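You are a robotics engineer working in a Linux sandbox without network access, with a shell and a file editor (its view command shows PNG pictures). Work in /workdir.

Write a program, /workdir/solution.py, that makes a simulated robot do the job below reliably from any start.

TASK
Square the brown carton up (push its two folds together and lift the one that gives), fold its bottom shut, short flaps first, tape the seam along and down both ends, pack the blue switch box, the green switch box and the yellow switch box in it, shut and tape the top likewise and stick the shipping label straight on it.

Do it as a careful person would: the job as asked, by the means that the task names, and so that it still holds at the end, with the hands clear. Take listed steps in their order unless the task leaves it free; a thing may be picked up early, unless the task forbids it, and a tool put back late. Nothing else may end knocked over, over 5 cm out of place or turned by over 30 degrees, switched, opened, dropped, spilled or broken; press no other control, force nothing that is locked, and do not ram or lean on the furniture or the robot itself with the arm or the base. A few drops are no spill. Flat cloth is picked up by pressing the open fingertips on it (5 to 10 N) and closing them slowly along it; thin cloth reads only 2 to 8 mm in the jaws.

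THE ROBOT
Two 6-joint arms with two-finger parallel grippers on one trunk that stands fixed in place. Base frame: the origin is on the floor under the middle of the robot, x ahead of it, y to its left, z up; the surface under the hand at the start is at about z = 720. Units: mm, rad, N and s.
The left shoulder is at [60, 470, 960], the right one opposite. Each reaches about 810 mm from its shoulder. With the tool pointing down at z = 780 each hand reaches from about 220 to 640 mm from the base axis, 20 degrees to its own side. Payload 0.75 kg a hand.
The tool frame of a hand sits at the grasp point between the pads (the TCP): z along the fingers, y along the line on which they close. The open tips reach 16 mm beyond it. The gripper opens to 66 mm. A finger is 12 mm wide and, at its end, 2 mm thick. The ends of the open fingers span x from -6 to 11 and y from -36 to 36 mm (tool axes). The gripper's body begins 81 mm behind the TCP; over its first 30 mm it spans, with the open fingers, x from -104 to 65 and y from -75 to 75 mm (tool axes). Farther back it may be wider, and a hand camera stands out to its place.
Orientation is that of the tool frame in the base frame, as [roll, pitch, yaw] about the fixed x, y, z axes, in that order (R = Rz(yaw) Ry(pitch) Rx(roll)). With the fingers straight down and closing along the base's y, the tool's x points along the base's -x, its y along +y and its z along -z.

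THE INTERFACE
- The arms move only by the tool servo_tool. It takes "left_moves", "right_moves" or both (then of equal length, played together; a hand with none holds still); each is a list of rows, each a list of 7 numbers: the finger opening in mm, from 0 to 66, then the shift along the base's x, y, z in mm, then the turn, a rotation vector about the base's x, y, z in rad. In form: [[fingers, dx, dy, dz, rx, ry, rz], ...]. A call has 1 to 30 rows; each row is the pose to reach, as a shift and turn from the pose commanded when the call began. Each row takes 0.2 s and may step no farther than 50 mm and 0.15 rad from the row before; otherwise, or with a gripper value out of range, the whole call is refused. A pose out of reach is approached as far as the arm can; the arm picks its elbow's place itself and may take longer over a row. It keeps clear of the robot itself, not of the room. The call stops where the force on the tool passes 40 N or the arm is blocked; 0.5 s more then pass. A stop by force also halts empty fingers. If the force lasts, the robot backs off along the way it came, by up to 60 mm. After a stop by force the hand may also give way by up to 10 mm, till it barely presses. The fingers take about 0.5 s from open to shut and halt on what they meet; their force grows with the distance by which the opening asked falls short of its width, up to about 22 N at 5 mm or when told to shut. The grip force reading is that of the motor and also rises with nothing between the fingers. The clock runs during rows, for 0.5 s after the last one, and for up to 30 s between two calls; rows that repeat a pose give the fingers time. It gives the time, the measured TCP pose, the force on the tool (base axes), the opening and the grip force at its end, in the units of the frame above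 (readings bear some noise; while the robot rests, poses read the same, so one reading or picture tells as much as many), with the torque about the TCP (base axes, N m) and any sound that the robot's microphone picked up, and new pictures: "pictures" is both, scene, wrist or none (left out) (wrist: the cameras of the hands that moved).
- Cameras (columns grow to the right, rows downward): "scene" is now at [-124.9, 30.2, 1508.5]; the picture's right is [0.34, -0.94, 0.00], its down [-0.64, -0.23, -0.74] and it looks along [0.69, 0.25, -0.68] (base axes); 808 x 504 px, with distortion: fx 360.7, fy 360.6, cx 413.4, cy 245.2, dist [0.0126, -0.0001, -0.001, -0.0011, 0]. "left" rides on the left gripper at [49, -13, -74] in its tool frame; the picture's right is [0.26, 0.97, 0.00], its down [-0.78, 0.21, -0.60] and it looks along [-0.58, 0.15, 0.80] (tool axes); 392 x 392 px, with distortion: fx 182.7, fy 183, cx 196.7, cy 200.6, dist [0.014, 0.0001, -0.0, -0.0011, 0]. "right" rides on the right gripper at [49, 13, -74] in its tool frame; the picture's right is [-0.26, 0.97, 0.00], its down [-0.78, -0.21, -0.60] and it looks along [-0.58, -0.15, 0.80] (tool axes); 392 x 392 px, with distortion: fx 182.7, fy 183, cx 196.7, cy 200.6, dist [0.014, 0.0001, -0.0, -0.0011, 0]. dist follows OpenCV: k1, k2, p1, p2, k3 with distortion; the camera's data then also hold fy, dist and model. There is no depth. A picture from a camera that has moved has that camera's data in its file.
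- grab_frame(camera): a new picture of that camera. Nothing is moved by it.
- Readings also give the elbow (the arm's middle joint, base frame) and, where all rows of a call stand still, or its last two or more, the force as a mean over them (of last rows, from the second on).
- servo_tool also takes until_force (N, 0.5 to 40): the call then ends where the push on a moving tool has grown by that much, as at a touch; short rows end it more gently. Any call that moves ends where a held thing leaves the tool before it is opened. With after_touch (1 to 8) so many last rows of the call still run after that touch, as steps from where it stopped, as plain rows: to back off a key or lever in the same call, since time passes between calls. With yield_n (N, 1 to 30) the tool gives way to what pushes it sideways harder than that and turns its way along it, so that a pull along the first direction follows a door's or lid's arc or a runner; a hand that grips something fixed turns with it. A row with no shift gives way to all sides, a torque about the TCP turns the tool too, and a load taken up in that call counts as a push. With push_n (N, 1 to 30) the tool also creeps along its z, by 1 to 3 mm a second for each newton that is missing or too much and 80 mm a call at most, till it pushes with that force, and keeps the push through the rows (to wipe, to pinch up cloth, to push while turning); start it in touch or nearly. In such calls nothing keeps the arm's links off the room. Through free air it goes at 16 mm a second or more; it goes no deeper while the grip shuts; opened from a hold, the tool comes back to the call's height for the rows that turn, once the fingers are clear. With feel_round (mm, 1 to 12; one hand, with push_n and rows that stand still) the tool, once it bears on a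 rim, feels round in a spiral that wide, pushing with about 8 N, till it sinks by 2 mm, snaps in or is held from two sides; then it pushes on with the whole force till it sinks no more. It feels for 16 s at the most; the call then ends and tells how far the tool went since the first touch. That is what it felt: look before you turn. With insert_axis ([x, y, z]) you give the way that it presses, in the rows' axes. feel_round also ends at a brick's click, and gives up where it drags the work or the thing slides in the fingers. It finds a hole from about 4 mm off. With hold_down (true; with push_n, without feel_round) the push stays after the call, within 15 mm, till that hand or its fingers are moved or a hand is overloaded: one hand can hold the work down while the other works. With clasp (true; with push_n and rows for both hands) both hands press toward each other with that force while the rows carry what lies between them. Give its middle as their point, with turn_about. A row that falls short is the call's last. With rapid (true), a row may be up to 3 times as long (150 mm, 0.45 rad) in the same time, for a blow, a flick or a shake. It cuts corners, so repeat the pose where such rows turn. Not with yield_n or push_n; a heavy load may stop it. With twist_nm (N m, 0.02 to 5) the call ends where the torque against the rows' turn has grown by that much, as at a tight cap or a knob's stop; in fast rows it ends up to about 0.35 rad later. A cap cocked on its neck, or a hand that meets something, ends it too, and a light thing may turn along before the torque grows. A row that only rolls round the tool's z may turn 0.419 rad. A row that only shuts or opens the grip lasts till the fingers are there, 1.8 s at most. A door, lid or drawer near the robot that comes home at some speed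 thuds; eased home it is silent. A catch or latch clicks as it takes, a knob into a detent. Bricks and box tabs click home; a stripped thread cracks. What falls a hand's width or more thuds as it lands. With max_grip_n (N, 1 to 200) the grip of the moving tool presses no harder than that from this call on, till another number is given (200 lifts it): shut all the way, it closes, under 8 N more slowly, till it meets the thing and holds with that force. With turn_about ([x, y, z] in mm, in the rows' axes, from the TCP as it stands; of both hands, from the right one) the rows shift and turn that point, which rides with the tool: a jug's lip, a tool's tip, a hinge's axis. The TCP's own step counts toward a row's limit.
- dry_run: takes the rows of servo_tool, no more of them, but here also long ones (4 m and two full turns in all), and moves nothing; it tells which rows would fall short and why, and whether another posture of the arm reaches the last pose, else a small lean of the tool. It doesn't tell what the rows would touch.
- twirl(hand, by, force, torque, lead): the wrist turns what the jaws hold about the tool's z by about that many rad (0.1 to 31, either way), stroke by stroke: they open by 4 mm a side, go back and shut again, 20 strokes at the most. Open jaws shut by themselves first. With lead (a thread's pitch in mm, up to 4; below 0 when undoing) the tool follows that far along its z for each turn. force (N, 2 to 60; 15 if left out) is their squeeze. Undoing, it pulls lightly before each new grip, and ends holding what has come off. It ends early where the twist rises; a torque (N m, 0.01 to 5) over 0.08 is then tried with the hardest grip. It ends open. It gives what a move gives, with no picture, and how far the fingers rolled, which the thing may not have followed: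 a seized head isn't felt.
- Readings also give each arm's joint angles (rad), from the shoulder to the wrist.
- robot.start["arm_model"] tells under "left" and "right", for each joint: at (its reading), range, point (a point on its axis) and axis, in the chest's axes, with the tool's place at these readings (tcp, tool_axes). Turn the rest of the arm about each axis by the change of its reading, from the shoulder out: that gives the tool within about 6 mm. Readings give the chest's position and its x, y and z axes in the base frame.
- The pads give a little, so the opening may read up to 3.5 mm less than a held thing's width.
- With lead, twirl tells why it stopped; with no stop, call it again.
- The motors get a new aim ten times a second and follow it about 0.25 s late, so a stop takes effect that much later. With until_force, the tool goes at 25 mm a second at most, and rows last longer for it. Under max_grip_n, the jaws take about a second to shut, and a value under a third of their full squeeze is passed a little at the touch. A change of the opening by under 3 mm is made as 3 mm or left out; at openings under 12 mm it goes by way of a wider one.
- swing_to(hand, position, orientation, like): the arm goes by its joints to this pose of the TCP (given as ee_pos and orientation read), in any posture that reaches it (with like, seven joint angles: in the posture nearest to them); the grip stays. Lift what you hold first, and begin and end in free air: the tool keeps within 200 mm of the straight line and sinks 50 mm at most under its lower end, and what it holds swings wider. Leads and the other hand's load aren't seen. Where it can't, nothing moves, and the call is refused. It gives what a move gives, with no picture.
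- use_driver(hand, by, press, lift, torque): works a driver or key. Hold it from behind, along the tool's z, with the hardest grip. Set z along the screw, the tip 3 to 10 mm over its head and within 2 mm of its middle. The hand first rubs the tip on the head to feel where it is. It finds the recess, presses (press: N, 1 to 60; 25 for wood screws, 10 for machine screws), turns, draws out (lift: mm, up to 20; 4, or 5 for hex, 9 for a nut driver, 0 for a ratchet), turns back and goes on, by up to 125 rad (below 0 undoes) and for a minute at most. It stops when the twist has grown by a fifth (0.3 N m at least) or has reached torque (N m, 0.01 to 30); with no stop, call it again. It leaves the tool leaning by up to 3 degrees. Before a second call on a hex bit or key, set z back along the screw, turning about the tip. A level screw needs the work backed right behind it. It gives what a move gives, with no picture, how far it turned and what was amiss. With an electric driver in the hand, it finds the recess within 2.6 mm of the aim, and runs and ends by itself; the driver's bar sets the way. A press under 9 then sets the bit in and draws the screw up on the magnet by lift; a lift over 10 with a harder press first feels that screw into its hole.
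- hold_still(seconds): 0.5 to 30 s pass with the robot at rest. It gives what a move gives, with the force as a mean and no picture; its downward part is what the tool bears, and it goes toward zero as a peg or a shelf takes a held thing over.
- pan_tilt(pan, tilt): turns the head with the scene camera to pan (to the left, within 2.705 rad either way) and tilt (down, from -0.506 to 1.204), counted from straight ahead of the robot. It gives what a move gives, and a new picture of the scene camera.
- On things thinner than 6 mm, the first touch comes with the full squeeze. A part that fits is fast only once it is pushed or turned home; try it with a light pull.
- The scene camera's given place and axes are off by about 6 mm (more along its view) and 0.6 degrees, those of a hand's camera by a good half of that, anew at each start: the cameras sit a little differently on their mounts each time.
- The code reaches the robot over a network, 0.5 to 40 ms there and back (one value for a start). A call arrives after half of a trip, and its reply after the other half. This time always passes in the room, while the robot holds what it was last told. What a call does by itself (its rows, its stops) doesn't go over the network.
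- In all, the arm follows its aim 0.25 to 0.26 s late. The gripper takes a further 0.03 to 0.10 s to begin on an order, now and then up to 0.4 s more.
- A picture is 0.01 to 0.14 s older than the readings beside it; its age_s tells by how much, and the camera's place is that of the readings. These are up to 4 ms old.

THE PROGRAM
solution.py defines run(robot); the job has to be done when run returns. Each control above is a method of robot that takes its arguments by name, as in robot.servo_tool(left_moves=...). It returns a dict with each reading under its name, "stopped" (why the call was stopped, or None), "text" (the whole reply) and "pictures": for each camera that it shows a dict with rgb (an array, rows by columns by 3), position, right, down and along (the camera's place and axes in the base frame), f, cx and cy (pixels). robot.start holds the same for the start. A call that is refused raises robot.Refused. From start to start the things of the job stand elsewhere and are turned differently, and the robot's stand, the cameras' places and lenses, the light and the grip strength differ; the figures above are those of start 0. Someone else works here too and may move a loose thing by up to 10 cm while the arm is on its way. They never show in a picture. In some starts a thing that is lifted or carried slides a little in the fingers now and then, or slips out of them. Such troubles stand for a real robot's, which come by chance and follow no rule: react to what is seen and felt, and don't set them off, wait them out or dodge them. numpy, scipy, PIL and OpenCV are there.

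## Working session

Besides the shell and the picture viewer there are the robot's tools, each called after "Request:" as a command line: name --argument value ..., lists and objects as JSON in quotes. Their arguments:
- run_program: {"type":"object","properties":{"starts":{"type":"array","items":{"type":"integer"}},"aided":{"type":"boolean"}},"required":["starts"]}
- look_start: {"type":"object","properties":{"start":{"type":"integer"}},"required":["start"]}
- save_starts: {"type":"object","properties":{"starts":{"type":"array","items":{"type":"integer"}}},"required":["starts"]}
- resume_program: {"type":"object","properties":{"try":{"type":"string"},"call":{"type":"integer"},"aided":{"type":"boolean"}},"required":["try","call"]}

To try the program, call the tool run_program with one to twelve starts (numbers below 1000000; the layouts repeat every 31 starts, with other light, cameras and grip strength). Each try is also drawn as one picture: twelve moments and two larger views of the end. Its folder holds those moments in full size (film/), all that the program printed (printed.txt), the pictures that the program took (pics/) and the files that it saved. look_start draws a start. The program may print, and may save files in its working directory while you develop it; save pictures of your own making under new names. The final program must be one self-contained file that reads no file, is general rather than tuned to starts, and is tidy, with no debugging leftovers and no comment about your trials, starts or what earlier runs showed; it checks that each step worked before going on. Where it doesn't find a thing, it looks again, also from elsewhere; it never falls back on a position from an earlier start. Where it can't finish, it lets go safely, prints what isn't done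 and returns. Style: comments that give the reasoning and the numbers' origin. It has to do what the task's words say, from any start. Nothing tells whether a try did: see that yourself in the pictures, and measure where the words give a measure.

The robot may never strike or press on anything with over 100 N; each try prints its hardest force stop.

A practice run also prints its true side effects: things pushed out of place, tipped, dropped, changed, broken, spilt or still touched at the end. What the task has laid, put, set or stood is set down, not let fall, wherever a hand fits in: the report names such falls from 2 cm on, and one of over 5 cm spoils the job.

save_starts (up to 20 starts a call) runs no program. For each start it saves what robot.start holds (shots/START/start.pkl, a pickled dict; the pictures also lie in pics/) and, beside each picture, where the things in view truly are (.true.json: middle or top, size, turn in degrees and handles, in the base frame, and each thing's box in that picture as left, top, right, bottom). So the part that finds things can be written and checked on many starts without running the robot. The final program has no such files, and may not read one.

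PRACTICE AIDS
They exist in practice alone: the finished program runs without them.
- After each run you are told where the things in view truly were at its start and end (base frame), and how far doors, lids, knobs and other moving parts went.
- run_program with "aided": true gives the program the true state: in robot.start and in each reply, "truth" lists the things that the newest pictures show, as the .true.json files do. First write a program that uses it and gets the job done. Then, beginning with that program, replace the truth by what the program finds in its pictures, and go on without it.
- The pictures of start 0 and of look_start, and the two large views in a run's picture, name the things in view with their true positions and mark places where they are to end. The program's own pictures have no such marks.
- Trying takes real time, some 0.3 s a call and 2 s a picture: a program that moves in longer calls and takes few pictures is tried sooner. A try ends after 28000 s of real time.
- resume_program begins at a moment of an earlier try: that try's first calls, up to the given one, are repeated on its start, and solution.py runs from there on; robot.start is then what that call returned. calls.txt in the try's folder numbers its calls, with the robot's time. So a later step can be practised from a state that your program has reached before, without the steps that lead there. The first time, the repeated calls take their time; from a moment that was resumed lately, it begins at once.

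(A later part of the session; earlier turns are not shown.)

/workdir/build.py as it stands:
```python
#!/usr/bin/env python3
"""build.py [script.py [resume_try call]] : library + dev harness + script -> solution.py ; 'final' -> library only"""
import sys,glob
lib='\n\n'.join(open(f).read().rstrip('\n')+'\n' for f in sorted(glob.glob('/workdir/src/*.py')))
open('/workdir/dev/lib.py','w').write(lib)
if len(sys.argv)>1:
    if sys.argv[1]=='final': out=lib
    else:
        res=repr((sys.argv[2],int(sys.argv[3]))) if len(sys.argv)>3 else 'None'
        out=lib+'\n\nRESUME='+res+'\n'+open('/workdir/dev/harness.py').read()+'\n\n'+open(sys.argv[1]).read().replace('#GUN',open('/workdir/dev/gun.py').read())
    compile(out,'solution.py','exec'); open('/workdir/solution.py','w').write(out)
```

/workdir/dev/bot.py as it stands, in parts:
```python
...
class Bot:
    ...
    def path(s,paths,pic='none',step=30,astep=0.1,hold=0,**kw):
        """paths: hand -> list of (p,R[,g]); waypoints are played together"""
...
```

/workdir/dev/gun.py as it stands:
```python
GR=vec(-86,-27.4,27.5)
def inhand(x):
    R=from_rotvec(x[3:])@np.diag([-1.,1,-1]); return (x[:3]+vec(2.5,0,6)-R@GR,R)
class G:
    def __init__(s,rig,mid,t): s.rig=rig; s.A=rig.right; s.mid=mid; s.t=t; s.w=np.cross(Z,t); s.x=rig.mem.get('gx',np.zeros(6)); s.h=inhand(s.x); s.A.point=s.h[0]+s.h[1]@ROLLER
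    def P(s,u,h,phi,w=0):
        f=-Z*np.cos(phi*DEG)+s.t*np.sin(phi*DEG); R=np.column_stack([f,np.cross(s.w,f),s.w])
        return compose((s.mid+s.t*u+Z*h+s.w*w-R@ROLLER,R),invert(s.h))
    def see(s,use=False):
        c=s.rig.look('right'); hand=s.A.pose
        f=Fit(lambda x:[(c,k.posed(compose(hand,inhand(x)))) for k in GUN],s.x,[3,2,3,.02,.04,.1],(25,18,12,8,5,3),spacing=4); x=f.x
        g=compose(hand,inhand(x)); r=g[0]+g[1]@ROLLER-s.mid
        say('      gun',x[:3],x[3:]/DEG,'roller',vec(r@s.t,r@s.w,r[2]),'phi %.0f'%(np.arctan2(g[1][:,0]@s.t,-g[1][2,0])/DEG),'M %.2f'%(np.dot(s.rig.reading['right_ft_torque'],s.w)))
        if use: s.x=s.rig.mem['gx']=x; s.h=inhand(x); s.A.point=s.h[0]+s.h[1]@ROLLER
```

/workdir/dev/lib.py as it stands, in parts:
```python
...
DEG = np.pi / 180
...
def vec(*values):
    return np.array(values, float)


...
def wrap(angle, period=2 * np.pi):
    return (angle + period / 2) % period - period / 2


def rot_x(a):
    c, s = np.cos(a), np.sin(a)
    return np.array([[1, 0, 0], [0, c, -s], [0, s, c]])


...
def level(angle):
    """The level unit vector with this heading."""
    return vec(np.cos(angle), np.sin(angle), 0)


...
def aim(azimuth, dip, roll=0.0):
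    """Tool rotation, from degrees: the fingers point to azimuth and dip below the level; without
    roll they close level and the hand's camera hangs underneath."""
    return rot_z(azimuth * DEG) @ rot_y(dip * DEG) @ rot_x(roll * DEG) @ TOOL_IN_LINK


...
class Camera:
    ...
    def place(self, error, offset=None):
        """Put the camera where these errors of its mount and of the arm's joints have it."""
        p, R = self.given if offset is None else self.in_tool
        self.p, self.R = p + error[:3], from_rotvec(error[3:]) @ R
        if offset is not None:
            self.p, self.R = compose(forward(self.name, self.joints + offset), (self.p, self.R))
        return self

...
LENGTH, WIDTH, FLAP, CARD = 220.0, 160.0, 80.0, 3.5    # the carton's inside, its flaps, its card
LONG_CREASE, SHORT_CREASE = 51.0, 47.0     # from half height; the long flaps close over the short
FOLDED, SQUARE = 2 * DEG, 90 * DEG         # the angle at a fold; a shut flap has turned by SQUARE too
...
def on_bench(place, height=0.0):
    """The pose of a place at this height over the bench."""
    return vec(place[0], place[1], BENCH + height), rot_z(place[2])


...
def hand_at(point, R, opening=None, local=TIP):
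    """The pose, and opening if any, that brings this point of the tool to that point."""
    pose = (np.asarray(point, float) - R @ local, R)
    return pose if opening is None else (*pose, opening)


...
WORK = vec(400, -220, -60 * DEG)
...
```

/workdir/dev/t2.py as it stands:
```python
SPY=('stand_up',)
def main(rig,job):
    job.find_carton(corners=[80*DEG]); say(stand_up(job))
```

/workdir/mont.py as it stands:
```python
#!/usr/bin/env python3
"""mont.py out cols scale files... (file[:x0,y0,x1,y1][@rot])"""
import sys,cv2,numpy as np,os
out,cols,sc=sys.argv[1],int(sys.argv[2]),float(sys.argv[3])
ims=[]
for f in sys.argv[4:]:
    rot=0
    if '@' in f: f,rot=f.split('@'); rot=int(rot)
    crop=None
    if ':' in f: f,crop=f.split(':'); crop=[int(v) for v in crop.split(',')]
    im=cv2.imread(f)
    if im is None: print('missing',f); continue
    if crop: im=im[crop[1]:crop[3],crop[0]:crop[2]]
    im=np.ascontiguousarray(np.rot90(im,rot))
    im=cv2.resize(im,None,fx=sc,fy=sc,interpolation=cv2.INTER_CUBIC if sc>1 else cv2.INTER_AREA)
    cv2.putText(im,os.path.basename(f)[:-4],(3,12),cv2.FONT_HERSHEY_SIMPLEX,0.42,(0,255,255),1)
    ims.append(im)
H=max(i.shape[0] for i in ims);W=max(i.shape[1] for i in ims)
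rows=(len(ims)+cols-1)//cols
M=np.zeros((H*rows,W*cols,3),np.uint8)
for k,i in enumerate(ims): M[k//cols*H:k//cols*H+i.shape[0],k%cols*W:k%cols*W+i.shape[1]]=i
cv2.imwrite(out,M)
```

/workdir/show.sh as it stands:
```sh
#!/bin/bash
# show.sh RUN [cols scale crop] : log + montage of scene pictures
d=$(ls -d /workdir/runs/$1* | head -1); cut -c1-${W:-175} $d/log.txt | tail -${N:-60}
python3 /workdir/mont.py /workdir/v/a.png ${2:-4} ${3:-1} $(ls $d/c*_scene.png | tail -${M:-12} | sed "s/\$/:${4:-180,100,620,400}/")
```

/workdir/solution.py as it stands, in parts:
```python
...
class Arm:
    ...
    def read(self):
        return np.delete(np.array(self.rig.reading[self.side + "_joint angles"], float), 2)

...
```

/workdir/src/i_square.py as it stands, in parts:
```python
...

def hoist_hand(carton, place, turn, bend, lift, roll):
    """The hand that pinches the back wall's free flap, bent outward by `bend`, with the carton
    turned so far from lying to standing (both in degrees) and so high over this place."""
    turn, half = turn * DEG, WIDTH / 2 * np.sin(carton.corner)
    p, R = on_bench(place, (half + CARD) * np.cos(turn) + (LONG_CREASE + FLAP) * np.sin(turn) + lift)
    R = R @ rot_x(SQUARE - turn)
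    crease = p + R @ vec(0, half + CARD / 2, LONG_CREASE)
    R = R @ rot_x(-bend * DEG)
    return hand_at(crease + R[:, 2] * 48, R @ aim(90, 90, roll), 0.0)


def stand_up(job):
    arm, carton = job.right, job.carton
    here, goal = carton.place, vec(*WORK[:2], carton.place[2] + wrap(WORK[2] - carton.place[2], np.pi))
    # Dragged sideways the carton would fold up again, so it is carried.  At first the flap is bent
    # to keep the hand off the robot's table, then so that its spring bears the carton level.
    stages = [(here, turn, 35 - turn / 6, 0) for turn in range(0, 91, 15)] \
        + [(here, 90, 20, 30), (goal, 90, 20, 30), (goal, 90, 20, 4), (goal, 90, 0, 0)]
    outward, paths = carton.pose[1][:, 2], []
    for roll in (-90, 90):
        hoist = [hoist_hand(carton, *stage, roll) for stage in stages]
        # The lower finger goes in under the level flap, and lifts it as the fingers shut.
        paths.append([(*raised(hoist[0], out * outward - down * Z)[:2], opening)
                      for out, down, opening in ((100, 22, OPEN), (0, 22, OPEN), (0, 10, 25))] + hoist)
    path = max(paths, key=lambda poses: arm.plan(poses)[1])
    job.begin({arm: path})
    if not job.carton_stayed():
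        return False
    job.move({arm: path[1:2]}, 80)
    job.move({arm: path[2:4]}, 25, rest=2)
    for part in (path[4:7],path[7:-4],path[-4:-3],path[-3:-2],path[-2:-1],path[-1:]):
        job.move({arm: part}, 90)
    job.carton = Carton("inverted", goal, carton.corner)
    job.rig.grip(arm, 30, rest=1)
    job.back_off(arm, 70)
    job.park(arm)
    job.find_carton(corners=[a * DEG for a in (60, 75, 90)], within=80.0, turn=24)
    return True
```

View /workdir/v/a.png

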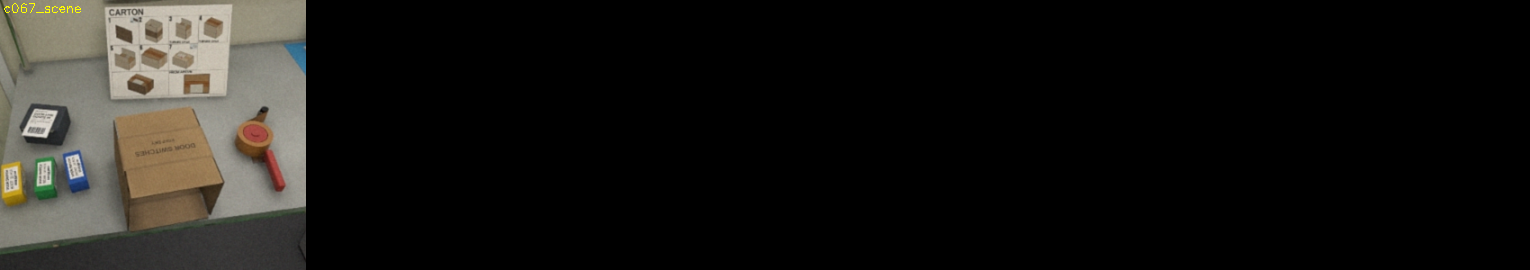

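```bash
cd /workdir; python3 - <<'E'
s=open('/workdir/src/i_square.py').read()
a=s.index('    # Dragged sideways'); b=s.index('    outward, paths')
s=s[:a]+'''    # Dragged sideways the carton would fold up again, so it is carried, turned by the 32 degrees
    # at which it hangs.  At first the flap is bent, to keep the hand off the robot's table.
    stages = [(here, 0, 35, 0), (here, 16, 17, 0), (here, 32, 0, 0), (here, 32, 0, 25), (goal, 32, 0, 25)] \\
        + [(goal, turn, 0, 0) for turn in (32, 45, 60, 75, 90)]
'''+s[b:]
s=s.replace("(path[4:7],path[7:-4],path[-4:-3],path[-3:-2],path[-2:-1],path[-1:])","(path[4:6],path[6:7],path[7:8],path[8:11],path[11:])")
open('/workdir/src/i_square.py','w').write(s)
E
cat > go.sh <<'E'
#!/bin/bash
# builds, dry-runs; on an exception in the dry run solution.py is made unrunnable so that a batched resume costs little
cd /workdir; rm -f v/a.png; python3 build.py "$@" && python3 dev/dry.py > /tmp/dry.out 2>&1; tail -${T:-6} /tmp/dry.out
if grep -qE 'Failed|Error|Jammed|Refused' /tmp/dry.out; then echo DRY FAILED; cp solution.py /tmp/bad.py; echo 'raise SystemExit' > solution.py; fi
E
./go.sh dev/t2.py 053_start1 66
```

```text
True
calls 87 sim 127 real 1 cpu 2
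```

Request:
resume_program --try "053_start1" --call 66 --aided true

```text
start 1: the program ran to its end; ended at 155 s after 26 calls; force stops 0; side effects: none; picture: runs/055_start1/film.png
truly, at the start (base frame, mm): blue switch box middle [446.0, 123.0, 743.0], turned 10.0 degrees; brown carton inside top [331.0, -77.0, 803.0], turned -87.0 degrees; green switch box middle [434.0, 207.0, 743.0], turned 2.0 degrees; yellow switch box middle [428.0, 296.0, 743.0], turned 9.0 degrees; shipping label middle [609.0, 221.0, 795.0], turned -105.0 degrees; brown carton left wall middle [373.0, -44.0, 728.0], turned to 2.0 degrees (shut 90.0, open 0.0); brown carton left bottom flap middle [286.0, -49.0, 728.0], turned to 0.0 degrees (shut 90.0, open 0.0); brown carton front bottom flap middle [284.0, -80.0, 722.0], turned to 0.0 degrees (shut 90.0, open 0.0); brown carton left top flap middle [461.0, -39.0, 728.0], turned to 0.0 degrees (shut 90.0, open 0.0); brown carton front top flap middle [466.0, -69.0, 722.0], turned to 0.0 degrees (shut 90.0, open 0.0); brown carton back wall middle [385.0, -234.0, 731.0], turned to 178.0 degrees (shut 90.0, open 0.0); brown carton back bottom flap middle [293.0, -239.0, 731.0], turned to 0.0 degrees (shut 90.0, open 0.0); brown carton back top flap middle [476.0, -229.0, 731.0], turned to 0.0 degrees (shut 90.0, open 0.0); label feeder middle [634.0, 214.0, 757.0], turned -105.0 degrees
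truly, at the end (base frame, mm): brown carton middle [359.0, -277.0, 722.0], turned -75.0 degrees; blue switch box middle [446.0, 123.0, 743.0], turned 10.0 degrees; green switch box middle [434.0, 207.0, 743.0], turned 2.0 degrees; yellow switch box middle [428.0, 296.0, 743.0], turned 9.0 degrees; shipping label middle [609.0, 221.0, 795.0], turned -105.0 degrees; brown carton back bottom flap middle [277.0, -321.0, 890.0], turned to -8.1 degrees (shut 90.0, open 0.0); brown carton right bottom flap middle [305.0, -418.0, 802.0], turned to 0.0 degrees (shut 90.0, open 0.0); brown carton back wall middle [365.0, -298.0, 884.0], turned to 97.9 degrees (shut 90.0, open 0.0); brown carton right wall middle [390.0, -396.0, 803.0], turned to 82.1 degrees (shut 90.0, open 0.0); brown carton right top flap middle [475.0, -374.0, 803.0], turned to 0.1 degrees (shut 90.0, open 0.0); brown carton back top flap middle [453.0, -275.0, 884.0], turned to 0.3 degrees (shut 90.0, open 0.0); red tape gun middle [449.0, -437.0, 749.0], turned -5.0 degrees; brown carton front bottom flap middle [271.0, -300.0, 723.0], turned to 1.1 degrees (shut 90.0, open 0.0)
truly, parts that move: brown carton left wall turns from 90 (shut) to 0 (open) degrees: 2 at the start, 2 to 87.9 on the way, 85.6 at the end; brown carton left bottom flap turns from 90 (shut) to 0 (open) degrees: 0 at the start, 0 to 0 on the way, 0 at the end; brown carton front bottom flap turns from 90 (shut) to 0 (open) degrees: 0 at the start, 0 to 1.1 on the way, 1.1 at the end; brown carton left top flap turns from 90 (shut) to 0 (open) degrees: 0 at the start, -0.1 to 0 on the way, -0.1 at the end; brown carton front top flap turns from 90 (shut) to 0 (open) degrees: 0 at the start, 0 to 1.3 on the way, 1.3 at the end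; brown carton back wall turns from 90 (shut) to 0 (open) degrees: 178 at the start, 92.1 to 178 on the way, 97.9 at the end; brown carton back bottom flap turns from 90 (shut) to 0 (open) degrees: 0 at the start, -24.5 to 0 on the way, -8.1 at the end; brown carton back top flap turns from 90 (shut) to 0 (open) degrees: 0 at the start, 0 to 0.3 on the way, 0.3 at the end
```

```bash
cd /workdir; N=22 W=150 M=10 ./show.sh 055 5 0.9 250,70,590,370
```

```text
#79 stand_up R 365 -243 1006 e 0 -2 -1 a0 F 2 3 0 w2 |  
   T#80 s wall [85.] bot 0 0 -8 0 top ? 0 0 -0 mid [ 406.5 -213.   882. ] yaw -60 tilt 24
#81 stand_up R 419 -209 1003 e 0 1 2 a1 F -2 -2 0 w2 |  
   T#82 s wall [88.] bot 0 0 -14 0 top ? 0 0 -0 mid [ 421.  -205.5  865.5] yaw -61 tilt 44
#83 stand_up R 487 -178 1001 e 14 0 51 a8 F -0 -2 31 w5 |  
   T#84 s wall [86.] bot 0 0 -11 0 top ? -0 0 0 mid [ 457.5 -189.5  869. ] yaw -61 tilt 60
#85 stand_up R 476 -180 954 e 5 -1 4 a1 F 0 -1 5 w30 |  
   T#86 s wall [86.] bot 0 0 -8 0 top ? -0 -0 0 mid [ 449.  -194.   868.5] yaw -61 tilt 56
#87 stand_up.back_off R 474 -180 1019 e 3 -1 -1 a0 F -5 -3 -2 w30 |  
   T#88 s wall [86.] bot 0 0 -9 0 top ? -0 -0 0 mid [ 452.  -192.   873.5] yaw -61 tilt 56
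   T#90 s wall [82.] bot 1 ? -8 0 top ? ? 0 ? mid [ 362.  -287.5  803. ] yaw -75 tilt 0
     found None
   T#91 s wall [82.] bot 1 ? -8 0 top ? ? 0 ? mid [ 362.  -287.5  803. ] yaw -75 tilt 0
     found None
   T#92 s wall [82.] bot 1 ? -8 0 top ? ? 0 ? mid [ 362.  -287.5  803. ] yaw -75 tilt 0
     found None
", line 1252, in main
", line 1173, in stand_up
", line 1054, in find_carton
<run_path>.Failed: the carton is not to be seen as it should be

calls 92 sim 154 real 61 cpu 6
```

View /workdir/v/a.png

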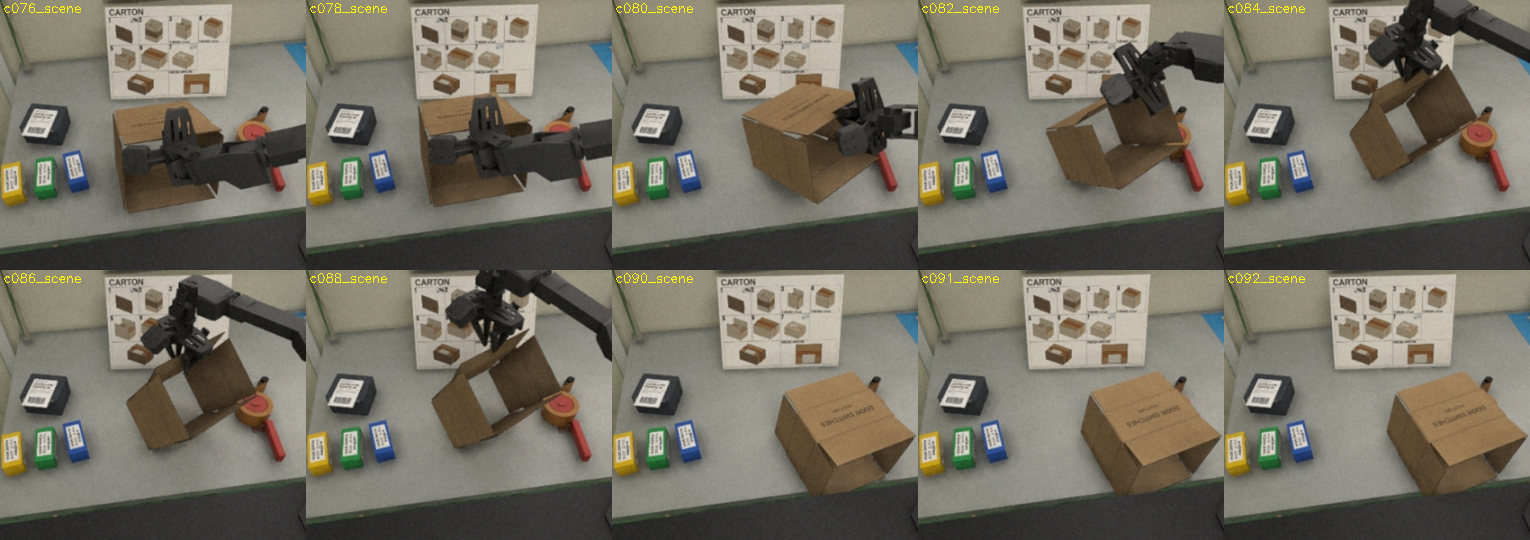

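```bash
cd /workdir; python3 - <<'E'
s=open('/workdir/src/i_square.py').read()
a=s.index('def hoist_hand'); b=s.index('    outward, paths')
s=s[:a]+'''def hoist_hand(carton, edge, turn, bend, lift, roll):
    """The hand that pinches the back wall's free flap, bent outward by `bend`, with the carton
    turned so far from lying to standing (both in degrees) about the front top flap's edge, and
    that edge so high over the given place."""
    p, R = on_bench(edge, lift)
    R = R @ rot_x(SQUARE - turn * DEG)
    crease = p + R @ vec(0, WIDTH * np.sin(carton.corner) + 1.5 * CARD, 2 * LONG_CREASE + FLAP)
    R = R @ rot_x(-bend * DEG)
    return hand_at(crease + R[:, 2] * 48, R @ aim(90, 90, roll), 0.0)


def stand_up(job):
    arm, carton = job.right, job.carton
    goal = vec(*WORK[:2], carton.place[2] + wrap(WORK[2] - carton.place[2], np.pi))
    here = carton.place + (LONG_CREASE + FLAP) * level(carton.place[2] + SQUARE)
    there = goal - (WIDTH / 2 * np.sin(carton.corner) + CARD) * level(goal[2] + SQUARE)
    # Dragged sideways the carton would fold up again, so it is carried, and then turned about its
    # edge, which does not slide.  The flap is bent at first to keep the hand off the robot's
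    # table, and later so that its spring turns the hanging carton ahead of that arc.
    stages = ((here, 0, 35, 0), (here, 16, 19, 0), (here, 32, 3, 25), (there, 45, 33, 15),
              (there, 60, 22, 3), (there, 75, 10, 1), (there, 90, 0, 0))
'''+s[b:]
s=s.replace("(path[4:6],path[6:7],path[7:8],path[8:11],path[11:])","(path[4:6],path[6:7],path[7:8],path[8:9],path[9:])")
open('/workdir/src/i_square.py','w').write(s)
E
./go.sh dev/t2.py 053_start1 66
```

```text
True
calls 87 sim 127 real 1 cpu 2
```

Request:
resume_program --try "053_start1" --call 66 --aided true

```text
start 1: the program ran to its end; ended at 154 s after 24 calls; force stops 0; side effects: none; picture: runs/056_start1/film.png
truly, at the start (base frame, mm): blue switch box middle [446.0, 123.0, 743.0], turned 10.0 degrees; brown carton inside top [331.0, -77.0, 803.0], turned -87.0 degrees; green switch box middle [434.0, 207.0, 743.0], turned 2.0 degrees; yellow switch box middle [428.0, 296.0, 743.0], turned 9.0 degrees; shipping label middle [609.0, 221.0, 795.0], turned -105.0 degrees; brown carton left wall middle [373.0, -44.0, 728.0], turned to 2.0 degrees (shut 90.0, open 0.0); brown carton left bottom flap middle [286.0, -49.0, 728.0], turned to 0.0 degrees (shut 90.0, open 0.0); brown carton front bottom flap middle [284.0, -80.0, 722.0], turned to 0.0 degrees (shut 90.0, open 0.0); brown carton left top flap middle [461.0, -39.0, 728.0], turned to 0.0 degrees (shut 90.0, open 0.0); brown carton front top flap middle [466.0, -69.0, 722.0], turned to 0.0 degrees (shut 90.0, open 0.0); brown carton back wall middle [385.0, -234.0, 731.0], turned to 178.0 degrees (shut 90.0, open 0.0); brown carton back bottom flap middle [293.0, -239.0, 731.0], turned to 0.0 degrees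 (shut 90.0, open 0.0); brown carton back top flap middle [476.0, -229.0, 731.0], turned to 0.0 degrees (shut 90.0, open 0.0); label feeder middle [634.0, 214.0, 757.0], turned -105.0 degrees
truly, at the end (base frame, mm): brown carton middle [316.0, -250.0, 851.0], turned -60.0 degrees; blue switch box middle [446.0, 123.0, 743.0], turned 10.0 degrees; brown carton inside top [387.0, -210.0, 896.0], turned -60.0 degrees; green switch box middle [434.0, 207.0, 743.0], turned 2.0 degrees; yellow switch box middle [428.0, 296.0, 743.0], turned 9.0 degrees; shipping label middle [609.0, 221.0, 795.0], turned -105.0 degrees; brown carton right bottom flap middle [446.0, -315.0, 939.0], turned to 0.0 degrees (shut 90.0, open 0.0); brown carton front bottom flap middle [316.0, -250.0, 943.0], turned to 0.3 degrees (shut 90.0, open 0.0); brown carton right wall middle [446.0, -315.0, 851.0], turned to 83.8 degrees (shut 90.0, open 0.0); red tape gun middle [449.0, -437.0, 749.0], turned -5.0 degrees; brown carton right top flap middle [446.0, -315.0, 764.0], turned to -0.0 degrees (shut 90.0, open 0.0); brown carton back bottom flap middle [469.0, -182.0, 943.0], turned to -6.2 degrees (shut 90.0, open 0.0); brown carton front top flap middle [316.0, -250.0, 760.0], turned to 1.2 degrees (shut 90.0, open 0.0)
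truly, parts that move: brown carton left wall turns from 90 (shut) to 0 (open) degrees: 2 at the start, 2 to 86.4 on the way, 83.8 at the end; brown carton left bottom flap turns from 90 (shut) to 0 (open) degrees: 0 at the start, 0 to 0 on the way, 0 at the end; brown carton front bottom flap turns from 90 (shut) to 0 (open) degrees: 0 at the start, 0 to 0.4 on the way, 0.3 at the end; brown carton left top flap turns from 90 (shut) to 0 (open) degrees: 0 at the start, 0 to 0 on the way, 0 at the end; brown carton front top flap turns from 90 (shut) to 0 (open) degrees: 0 at the start, 0 to 1.3 on the way, 1.2 at the end; brown carton back wall turns from 90 (shut) to 0 (open) degrees: 178 at the start, 93.6 to 178 on the way, 96.2 at the end; brown carton back bottom flap turns from 90 (shut) to 0 (open) degrees: 0 at the start, -24 to 0 on the way, -6.2 at the end; brown carton back top flap turns from 90 (shut) to 0 (open) degrees: 0 at the start, 0 to 3.4 on the way, 1.7 at the end
```

```bash
cd /workdir; N=22 W=150 M=8 ./show.sh 056 4 0.8 250,70,590,370
```

```text
#71 stand_up R 293 -124 890 e 1 -0 -1 a0 F -2 -2 1 w66 |  
   T#72 s wall [86.] bot 0 0 0 0 top ? 0 0 -0 mid [ 378.  -118.   803.5] yaw -87 tilt 0
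#73 stand_up R 294 -123 915 e 1 -0 3 a0 F 1 0 -2 w3 |  
   T#74 s wall [85.] bot 0 0 -24 0 top ? 0 0 -0 mid [ 380.5 -117.   806.5] yaw -87 tilt 4
#75 stand_up R 408 -118 1006 e 0 -1 -3 a0 F -3 -2 -1 w2 |  
   T#76 s wall [86.] bot 0 0 -8 0 top 1 0 0 ? mid [ 452.5 -114.   880.5] yaw -87 tilt 27
#77 stand_up R 310 -273 1030 e 1 -1 3 a3 F 2 0 -1 w3 |  
   T#78 s wall [85.] bot 0 0 -16 0 top ? 0 0 -0 mid [ 278.  -281.   894.5] yaw -64 tilt 58
#79 stand_up R 366 -241 1009 e -1 -2 -1 a0 F -2 -1 -2 w2 |  
   T#80 s wall [84.] bot 0 0 -11 0 top ? 0 0 -0 mid [ 314.5 -262.   883. ] yaw -60 tilt 70
#81 stand_up R 419 -206 987 e -2 1 -0 a0 F -4 -2 -1 w2 |  
   T#82 s wall [84.] bot 0 0 -8 0 top ? 0 0 -0 mid [ 359.  -234.   867.5] yaw -60 tilt 77
#83 stand_up R 471 -180 953 e 0 -1 3 a1 F -4 -3 5 w2 |  
   T#84 s wall [84.] bot 0 0 0 0 top ? 0 3 -0 mid [ 392.5 -216.   851.5] yaw -60 tilt 90
#85 stand_up R 471 -180 949 e 0 -1 -1 a0 F -2 -2 1 w30 |  
   T#86 s wall [84.] bot 0 0 -6 0 top ? 0 2 -0 mid [ 390.5 -217.   851. ] yaw -60 tilt 90
#87 stand_up.back_off R 473 -179 1019 e 2 1 -1 a0 F -5 -3 -2 w30 |  
   T#88 s wall [84.] bot 0 0 -6 0 top ? 0 2 -0 mid [ 390.5 -217.   851. ] yaw -60 tilt 90
   T#90 s wall [84.] bot 0 ? -6 0 top 1 ? ? -0 mid ? yaw -60 tilt 90
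     found inverted [ 397.9 -218.1  -60. ] corner 83 flaps [0. 0. 0. 0.] share 0.75
True
calls 90 sim 154 real 42 cpu 3
```

View /workdir/v/a.png

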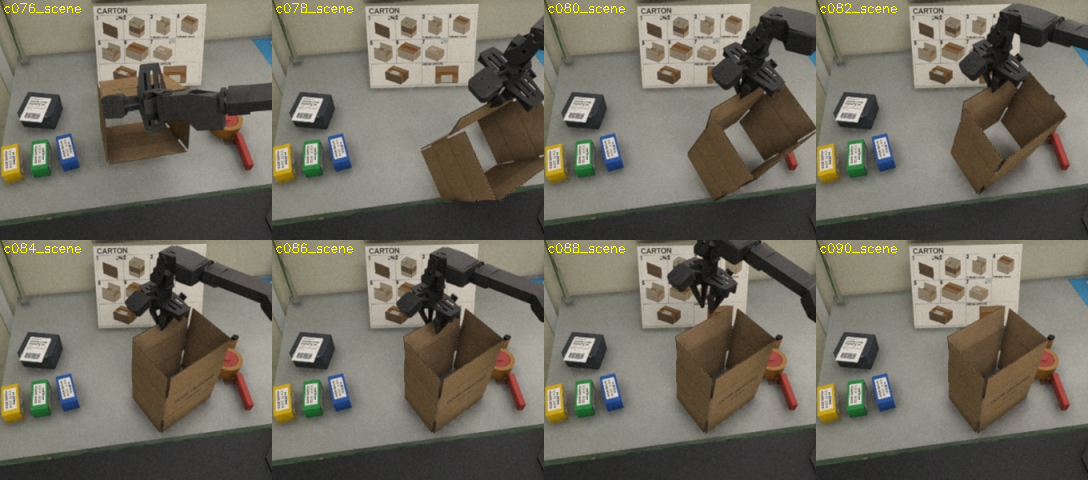

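```bash
cd /workdir; for s in 8 9 10 11; do echo "--- s$s"; cut -c1-170 dev/s$s.py | tail -n +3; done
```

```text
--- s8
    brief(rig); (p0,Rc),w,fl=tpose(rig); az=heading(Rc[:,0]); mid=p0+Rc[:,2]*81; mid[2]=898; t=level(az); say(mid,az/DEG)
    def hand(arm,a,r=62,out=0,dip=None):
        s=-SIDE[arm.side]; dip=dip or min(3+a*0.75,36 if s<0 else 60); a=a*DEG
        tip=mid+s*t*(111.5-r*np.sin(a)+(3+out)*np.cos(a))+Z*(r*np.cos(a)+(3+out)*np.sin(a))
        return tcp(tip,aim(az/DEG+(0 if s<0 else 180),dip),66)
    both=lambda *a,**k:{x:hand(x,*a,**k) for x in rig.arms}
    def off():
        rig.move(P_(rig,both(70),both(45),both(20),both(0,out=20)),80); brief(rig); rig.call('hold_still',seconds=5); brief(rig)
    off()
    rig.move(P_(rig,*[both(a) for a in (0,20,45,70,90)]),80)
    rig.move({A:[hand(A,110,55,dip=70)],L:[hand(L,110,45,dip=45)]},40); brief(rig)
    rig.move({A:[hand(A,130,45,dip=80)],L:[hand(L,120,40,dip=45)]},40); brief(rig)
    rig.move({A:[hand(A,110,55,dip=70)],L:[hand(L,110,45,dip=45)]},60)
    off()
--- s9
    brief(rig); (p0,Rc),w,fl=tpose(rig); az=heading(Rc[:,0]); mid=p0+Rc[:,2]*81; mid[2]=902; t=level(az); n=level(az+np.pi/2); say(mid,az/DEG)
    def hand(arm,a,r=66,out=0,dip=None):
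        s=-SIDE[arm.side]; dip=dip or (30+a*0.09 if s<0 else 35+a*0.2); along=s*30*max(0,a-45)/45; a=a*DEG
        tip=mid+along*t+s*n*(81.5-r*np.sin(a)+(5+out)*np.cos(a))+Z*(r*np.cos(a)+(5+out)*np.sin(a))
        return tcp(tip,aim(az/DEG+(30 if s<0 else 210),dip),0)
    both=lambda *a,**k:{x:hand(x,*a,**k) for x in rig.arms}
    h=both(0,out=25); qs(h); qs(both(90)); L.opening=A.opening=0
    rig.move({x:[(x.target[0]+Z*70,x.target[1])] for x in rig.arms})
    goto(rig,{x:(v[0]+Z*60,v[1]) for x,v in h.items()}); rig.move(P_(rig,h))
    for aa in ((0,),(10,),(20,),(30,),(45,),(60,75),(90,),(95,)):
        rig.move(P_(rig,*[both(a) for a in aa]),40); say(aa); brief(rig)
        if rig.wall<75 or rig.wall>105: return
    rig.move(P_(rig,*[both(a) for a in (75,60,45,30,15)]),60); brief(rig)
--- s10
    mid=vec(403.6,-220.6,898); az=-89.73*DEG; t=level(az)
    def hand(arm,a,r=62,out=0,dip=None):
        s=-SIDE[arm.side]; dip=dip or min(3+a*0.75,36 if s<0 else 60); a=a*DEG
        tip=mid+s*t*(111.5-r*np.sin(a)+(3+out)*np.cos(a))+Z*(r*np.cos(a)+(3+out)*np.sin(a))
        return tcp(tip,aim(az/DEG+(0 if s<0 else 180),dip),66)
    both=lambda *a,**k:{x:hand(x,*a,**k) for x in rig.arms}
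    rig.call('hold_still',seconds=30); brief(rig)
    rig.move({A:[hand(A,110,55,dip=70)],L:[hand(L,110,45,dip=45)]},60)
    rig.move(P_(rig,both(70),both(45),both(20),both(0,out=20)),80); brief(rig)
    rig.swing({L:PARKED})
    def pinch(op,h,dip=80): return tcp(mid+t*(111.5+6-op/2)+Z*h,aim(az/DEG+180,dip,90),op)
    qs({A:pinch(66,60)})
    rig.move({A:[(A.target[0]+Z*70,A.target[1])]}); goto(rig,{A:pinch(66,90)})
    for op,h in ((66,0),(66,-28),(45,-28),(30,-28),(18,-28),(10,-28)):
        rig.move({A:[pinch(op,h)]},60); brief(rig)
    rig.move({A:[pinch(66,-28),pinch(66,80)]},60); brief(rig)
--- s11
    brief(rig); (p0,Rc),w,fl=tpose(rig); az=heading(Rc[:,0]); mid=p0+Rc[:,2]*81; mid[2]=902; t=level(az); n=level(az+np.pi/2); say(mid,az/DEG)
    def hand(arm,b,inn,up,op,off=0,dip=30):
        s=-SIDE[arm.side]; T=from_rotvec(np.cross(Z,-s*n)*b*DEG)
        return tcp(mid+s*n*81.5+s*t*(111.5-inn)+T@(Z*up-s*n*off),T@aim(az/DEG+(0 if s<0 else 180),dip),op)
    both=lambda *a,**k:{x:hand(x,*a,**k) for x in rig.arms}
    seq=[(0,-40,70,40,8),(0,-20,50,40,8),(0,45,45,40,8),(0,55,20,40,8),(0,55,-4,40,8),(0,55,-4,0),(20,55,-2,0),(40,55,3,0),(55,52,10,0),(55,52,10,6),(70,35,35,6,0,20),(80
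    begin(rig,P_(rig,*[both(*a) for a in seq]))
    for k,a in enumerate(seq):
        rig.move(P_(rig,both(*a)),60)
        if k>3:
            say(a); brief(rig)
            if rig.wall<75 or rig.wall>105: return
    rig.call('hold_still',seconds=15)
    rig.move(P_(rig,both(70,15,62,14,0,5),both(50,15,62,14,0,5),both(50,-30,62,14,0,5)),60); brief(rig)
```

```bash
cd /workdir; ls; ls src dev; wc -l src/*; cat go.sh show.sh build.py
```

```text
build.py
dev
go.sh
mont.py
old
pics
runs
shots
show.sh
solution.py
src
start0
summ.py
v
dev:
__pycache__
bot.py
cam.py
dry.py
fit.py
gun.py
harness.py
kin.py
lib.py
load.py
off.py
plot.py
s1.py
s10.py
s11.py
s12.py
s13.py
s14.py
s15.py
s16.py
s17.py
s18.py
s19.py
s2.py
s20.py
s21.py
s22.py
s3.py
s4.py
s5.py
s6.py
s7.py
s8.py
s9.py
study.pkl
study.py
study2.py
study3.py
study4.py
study5.py
t1.py
t2.py
t_cal.py
t_cal2.py
t_find.py
t_give.py
t_give2.py
t_views.py
truth0.py

src:
a_geom.py
b_arm.py
c_vision.py
d_things.py
e_find.py
f_travel.py
g_survey.py
h_job.py
i_square.py
  142 src/a_geom.py
  198 src/b_arm.py
  205 src/c_vision.py
   89 src/d_things.py
  166 src/e_find.py
   94 src/f_travel.py
   82 src/g_survey.py
   74 src/h_job.py
  111 src/i_square.py
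 1161 total
#!/bin/bash
# builds, dry-runs; on an exception in the dry run solution.py is made unrunnable so that a batched resume costs little
cd /workdir; rm -f v/a.png; python3 build.py "$@" && python3 dev/dry.py > /tmp/dry.out 2>&1; tail -${T:-6} /tmp/dry.out
if grep -qE 'Failed|Error|Jammed|Refused' /tmp/dry.out; then echo DRY FAILED; cp solution.py /tmp/bad.py; echo 'raise SystemExit' > solution.py; fi
#!/bin/bash
# show.sh RUN [cols scale crop] : log + montage of scene pictures
d=$(ls -d /workdir/runs/$1* | head -1); cut -c1-${W:-175} $d/log.txt | tail -${N:-60}
python3 /workdir/mont.py /workdir/v/a.png ${2:-4} ${3:-1} $(ls $d/c*_scene.png | tail -${M:-12} | sed "s/\$/:${4:-180,100,620,400}/")
#!/usr/bin/env python3
"""build.py [script.py [resume_try call]] : library + dev harness + script -> solution.py ; 'final' -> library only"""
import sys,glob
lib='\n\n'.join(open(f).read().rstrip('\n')+'\n' for f in sorted(glob.glob('/workdir/src/*.py')))
open('/workdir/dev/lib.py','w').write(lib)
if len(sys.argv)>1:
    if sys.argv[1]=='final': out=lib
    else:
        res=repr((sys.argv[2],int(sys.argv[3]))) if len(sys.argv)>3 else 'None'
        out=lib+'\n\nRESUME='+res+'\n'+open('/workdir/dev/harness.py').read()+'\n\n'+open(sys.argv[1]).read().replace('#GUN',open('/workdir/dev/gun.py').read())
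    compile(out,'solution.py','exec'); open('/workdir/solution.py','w').write(out)
```

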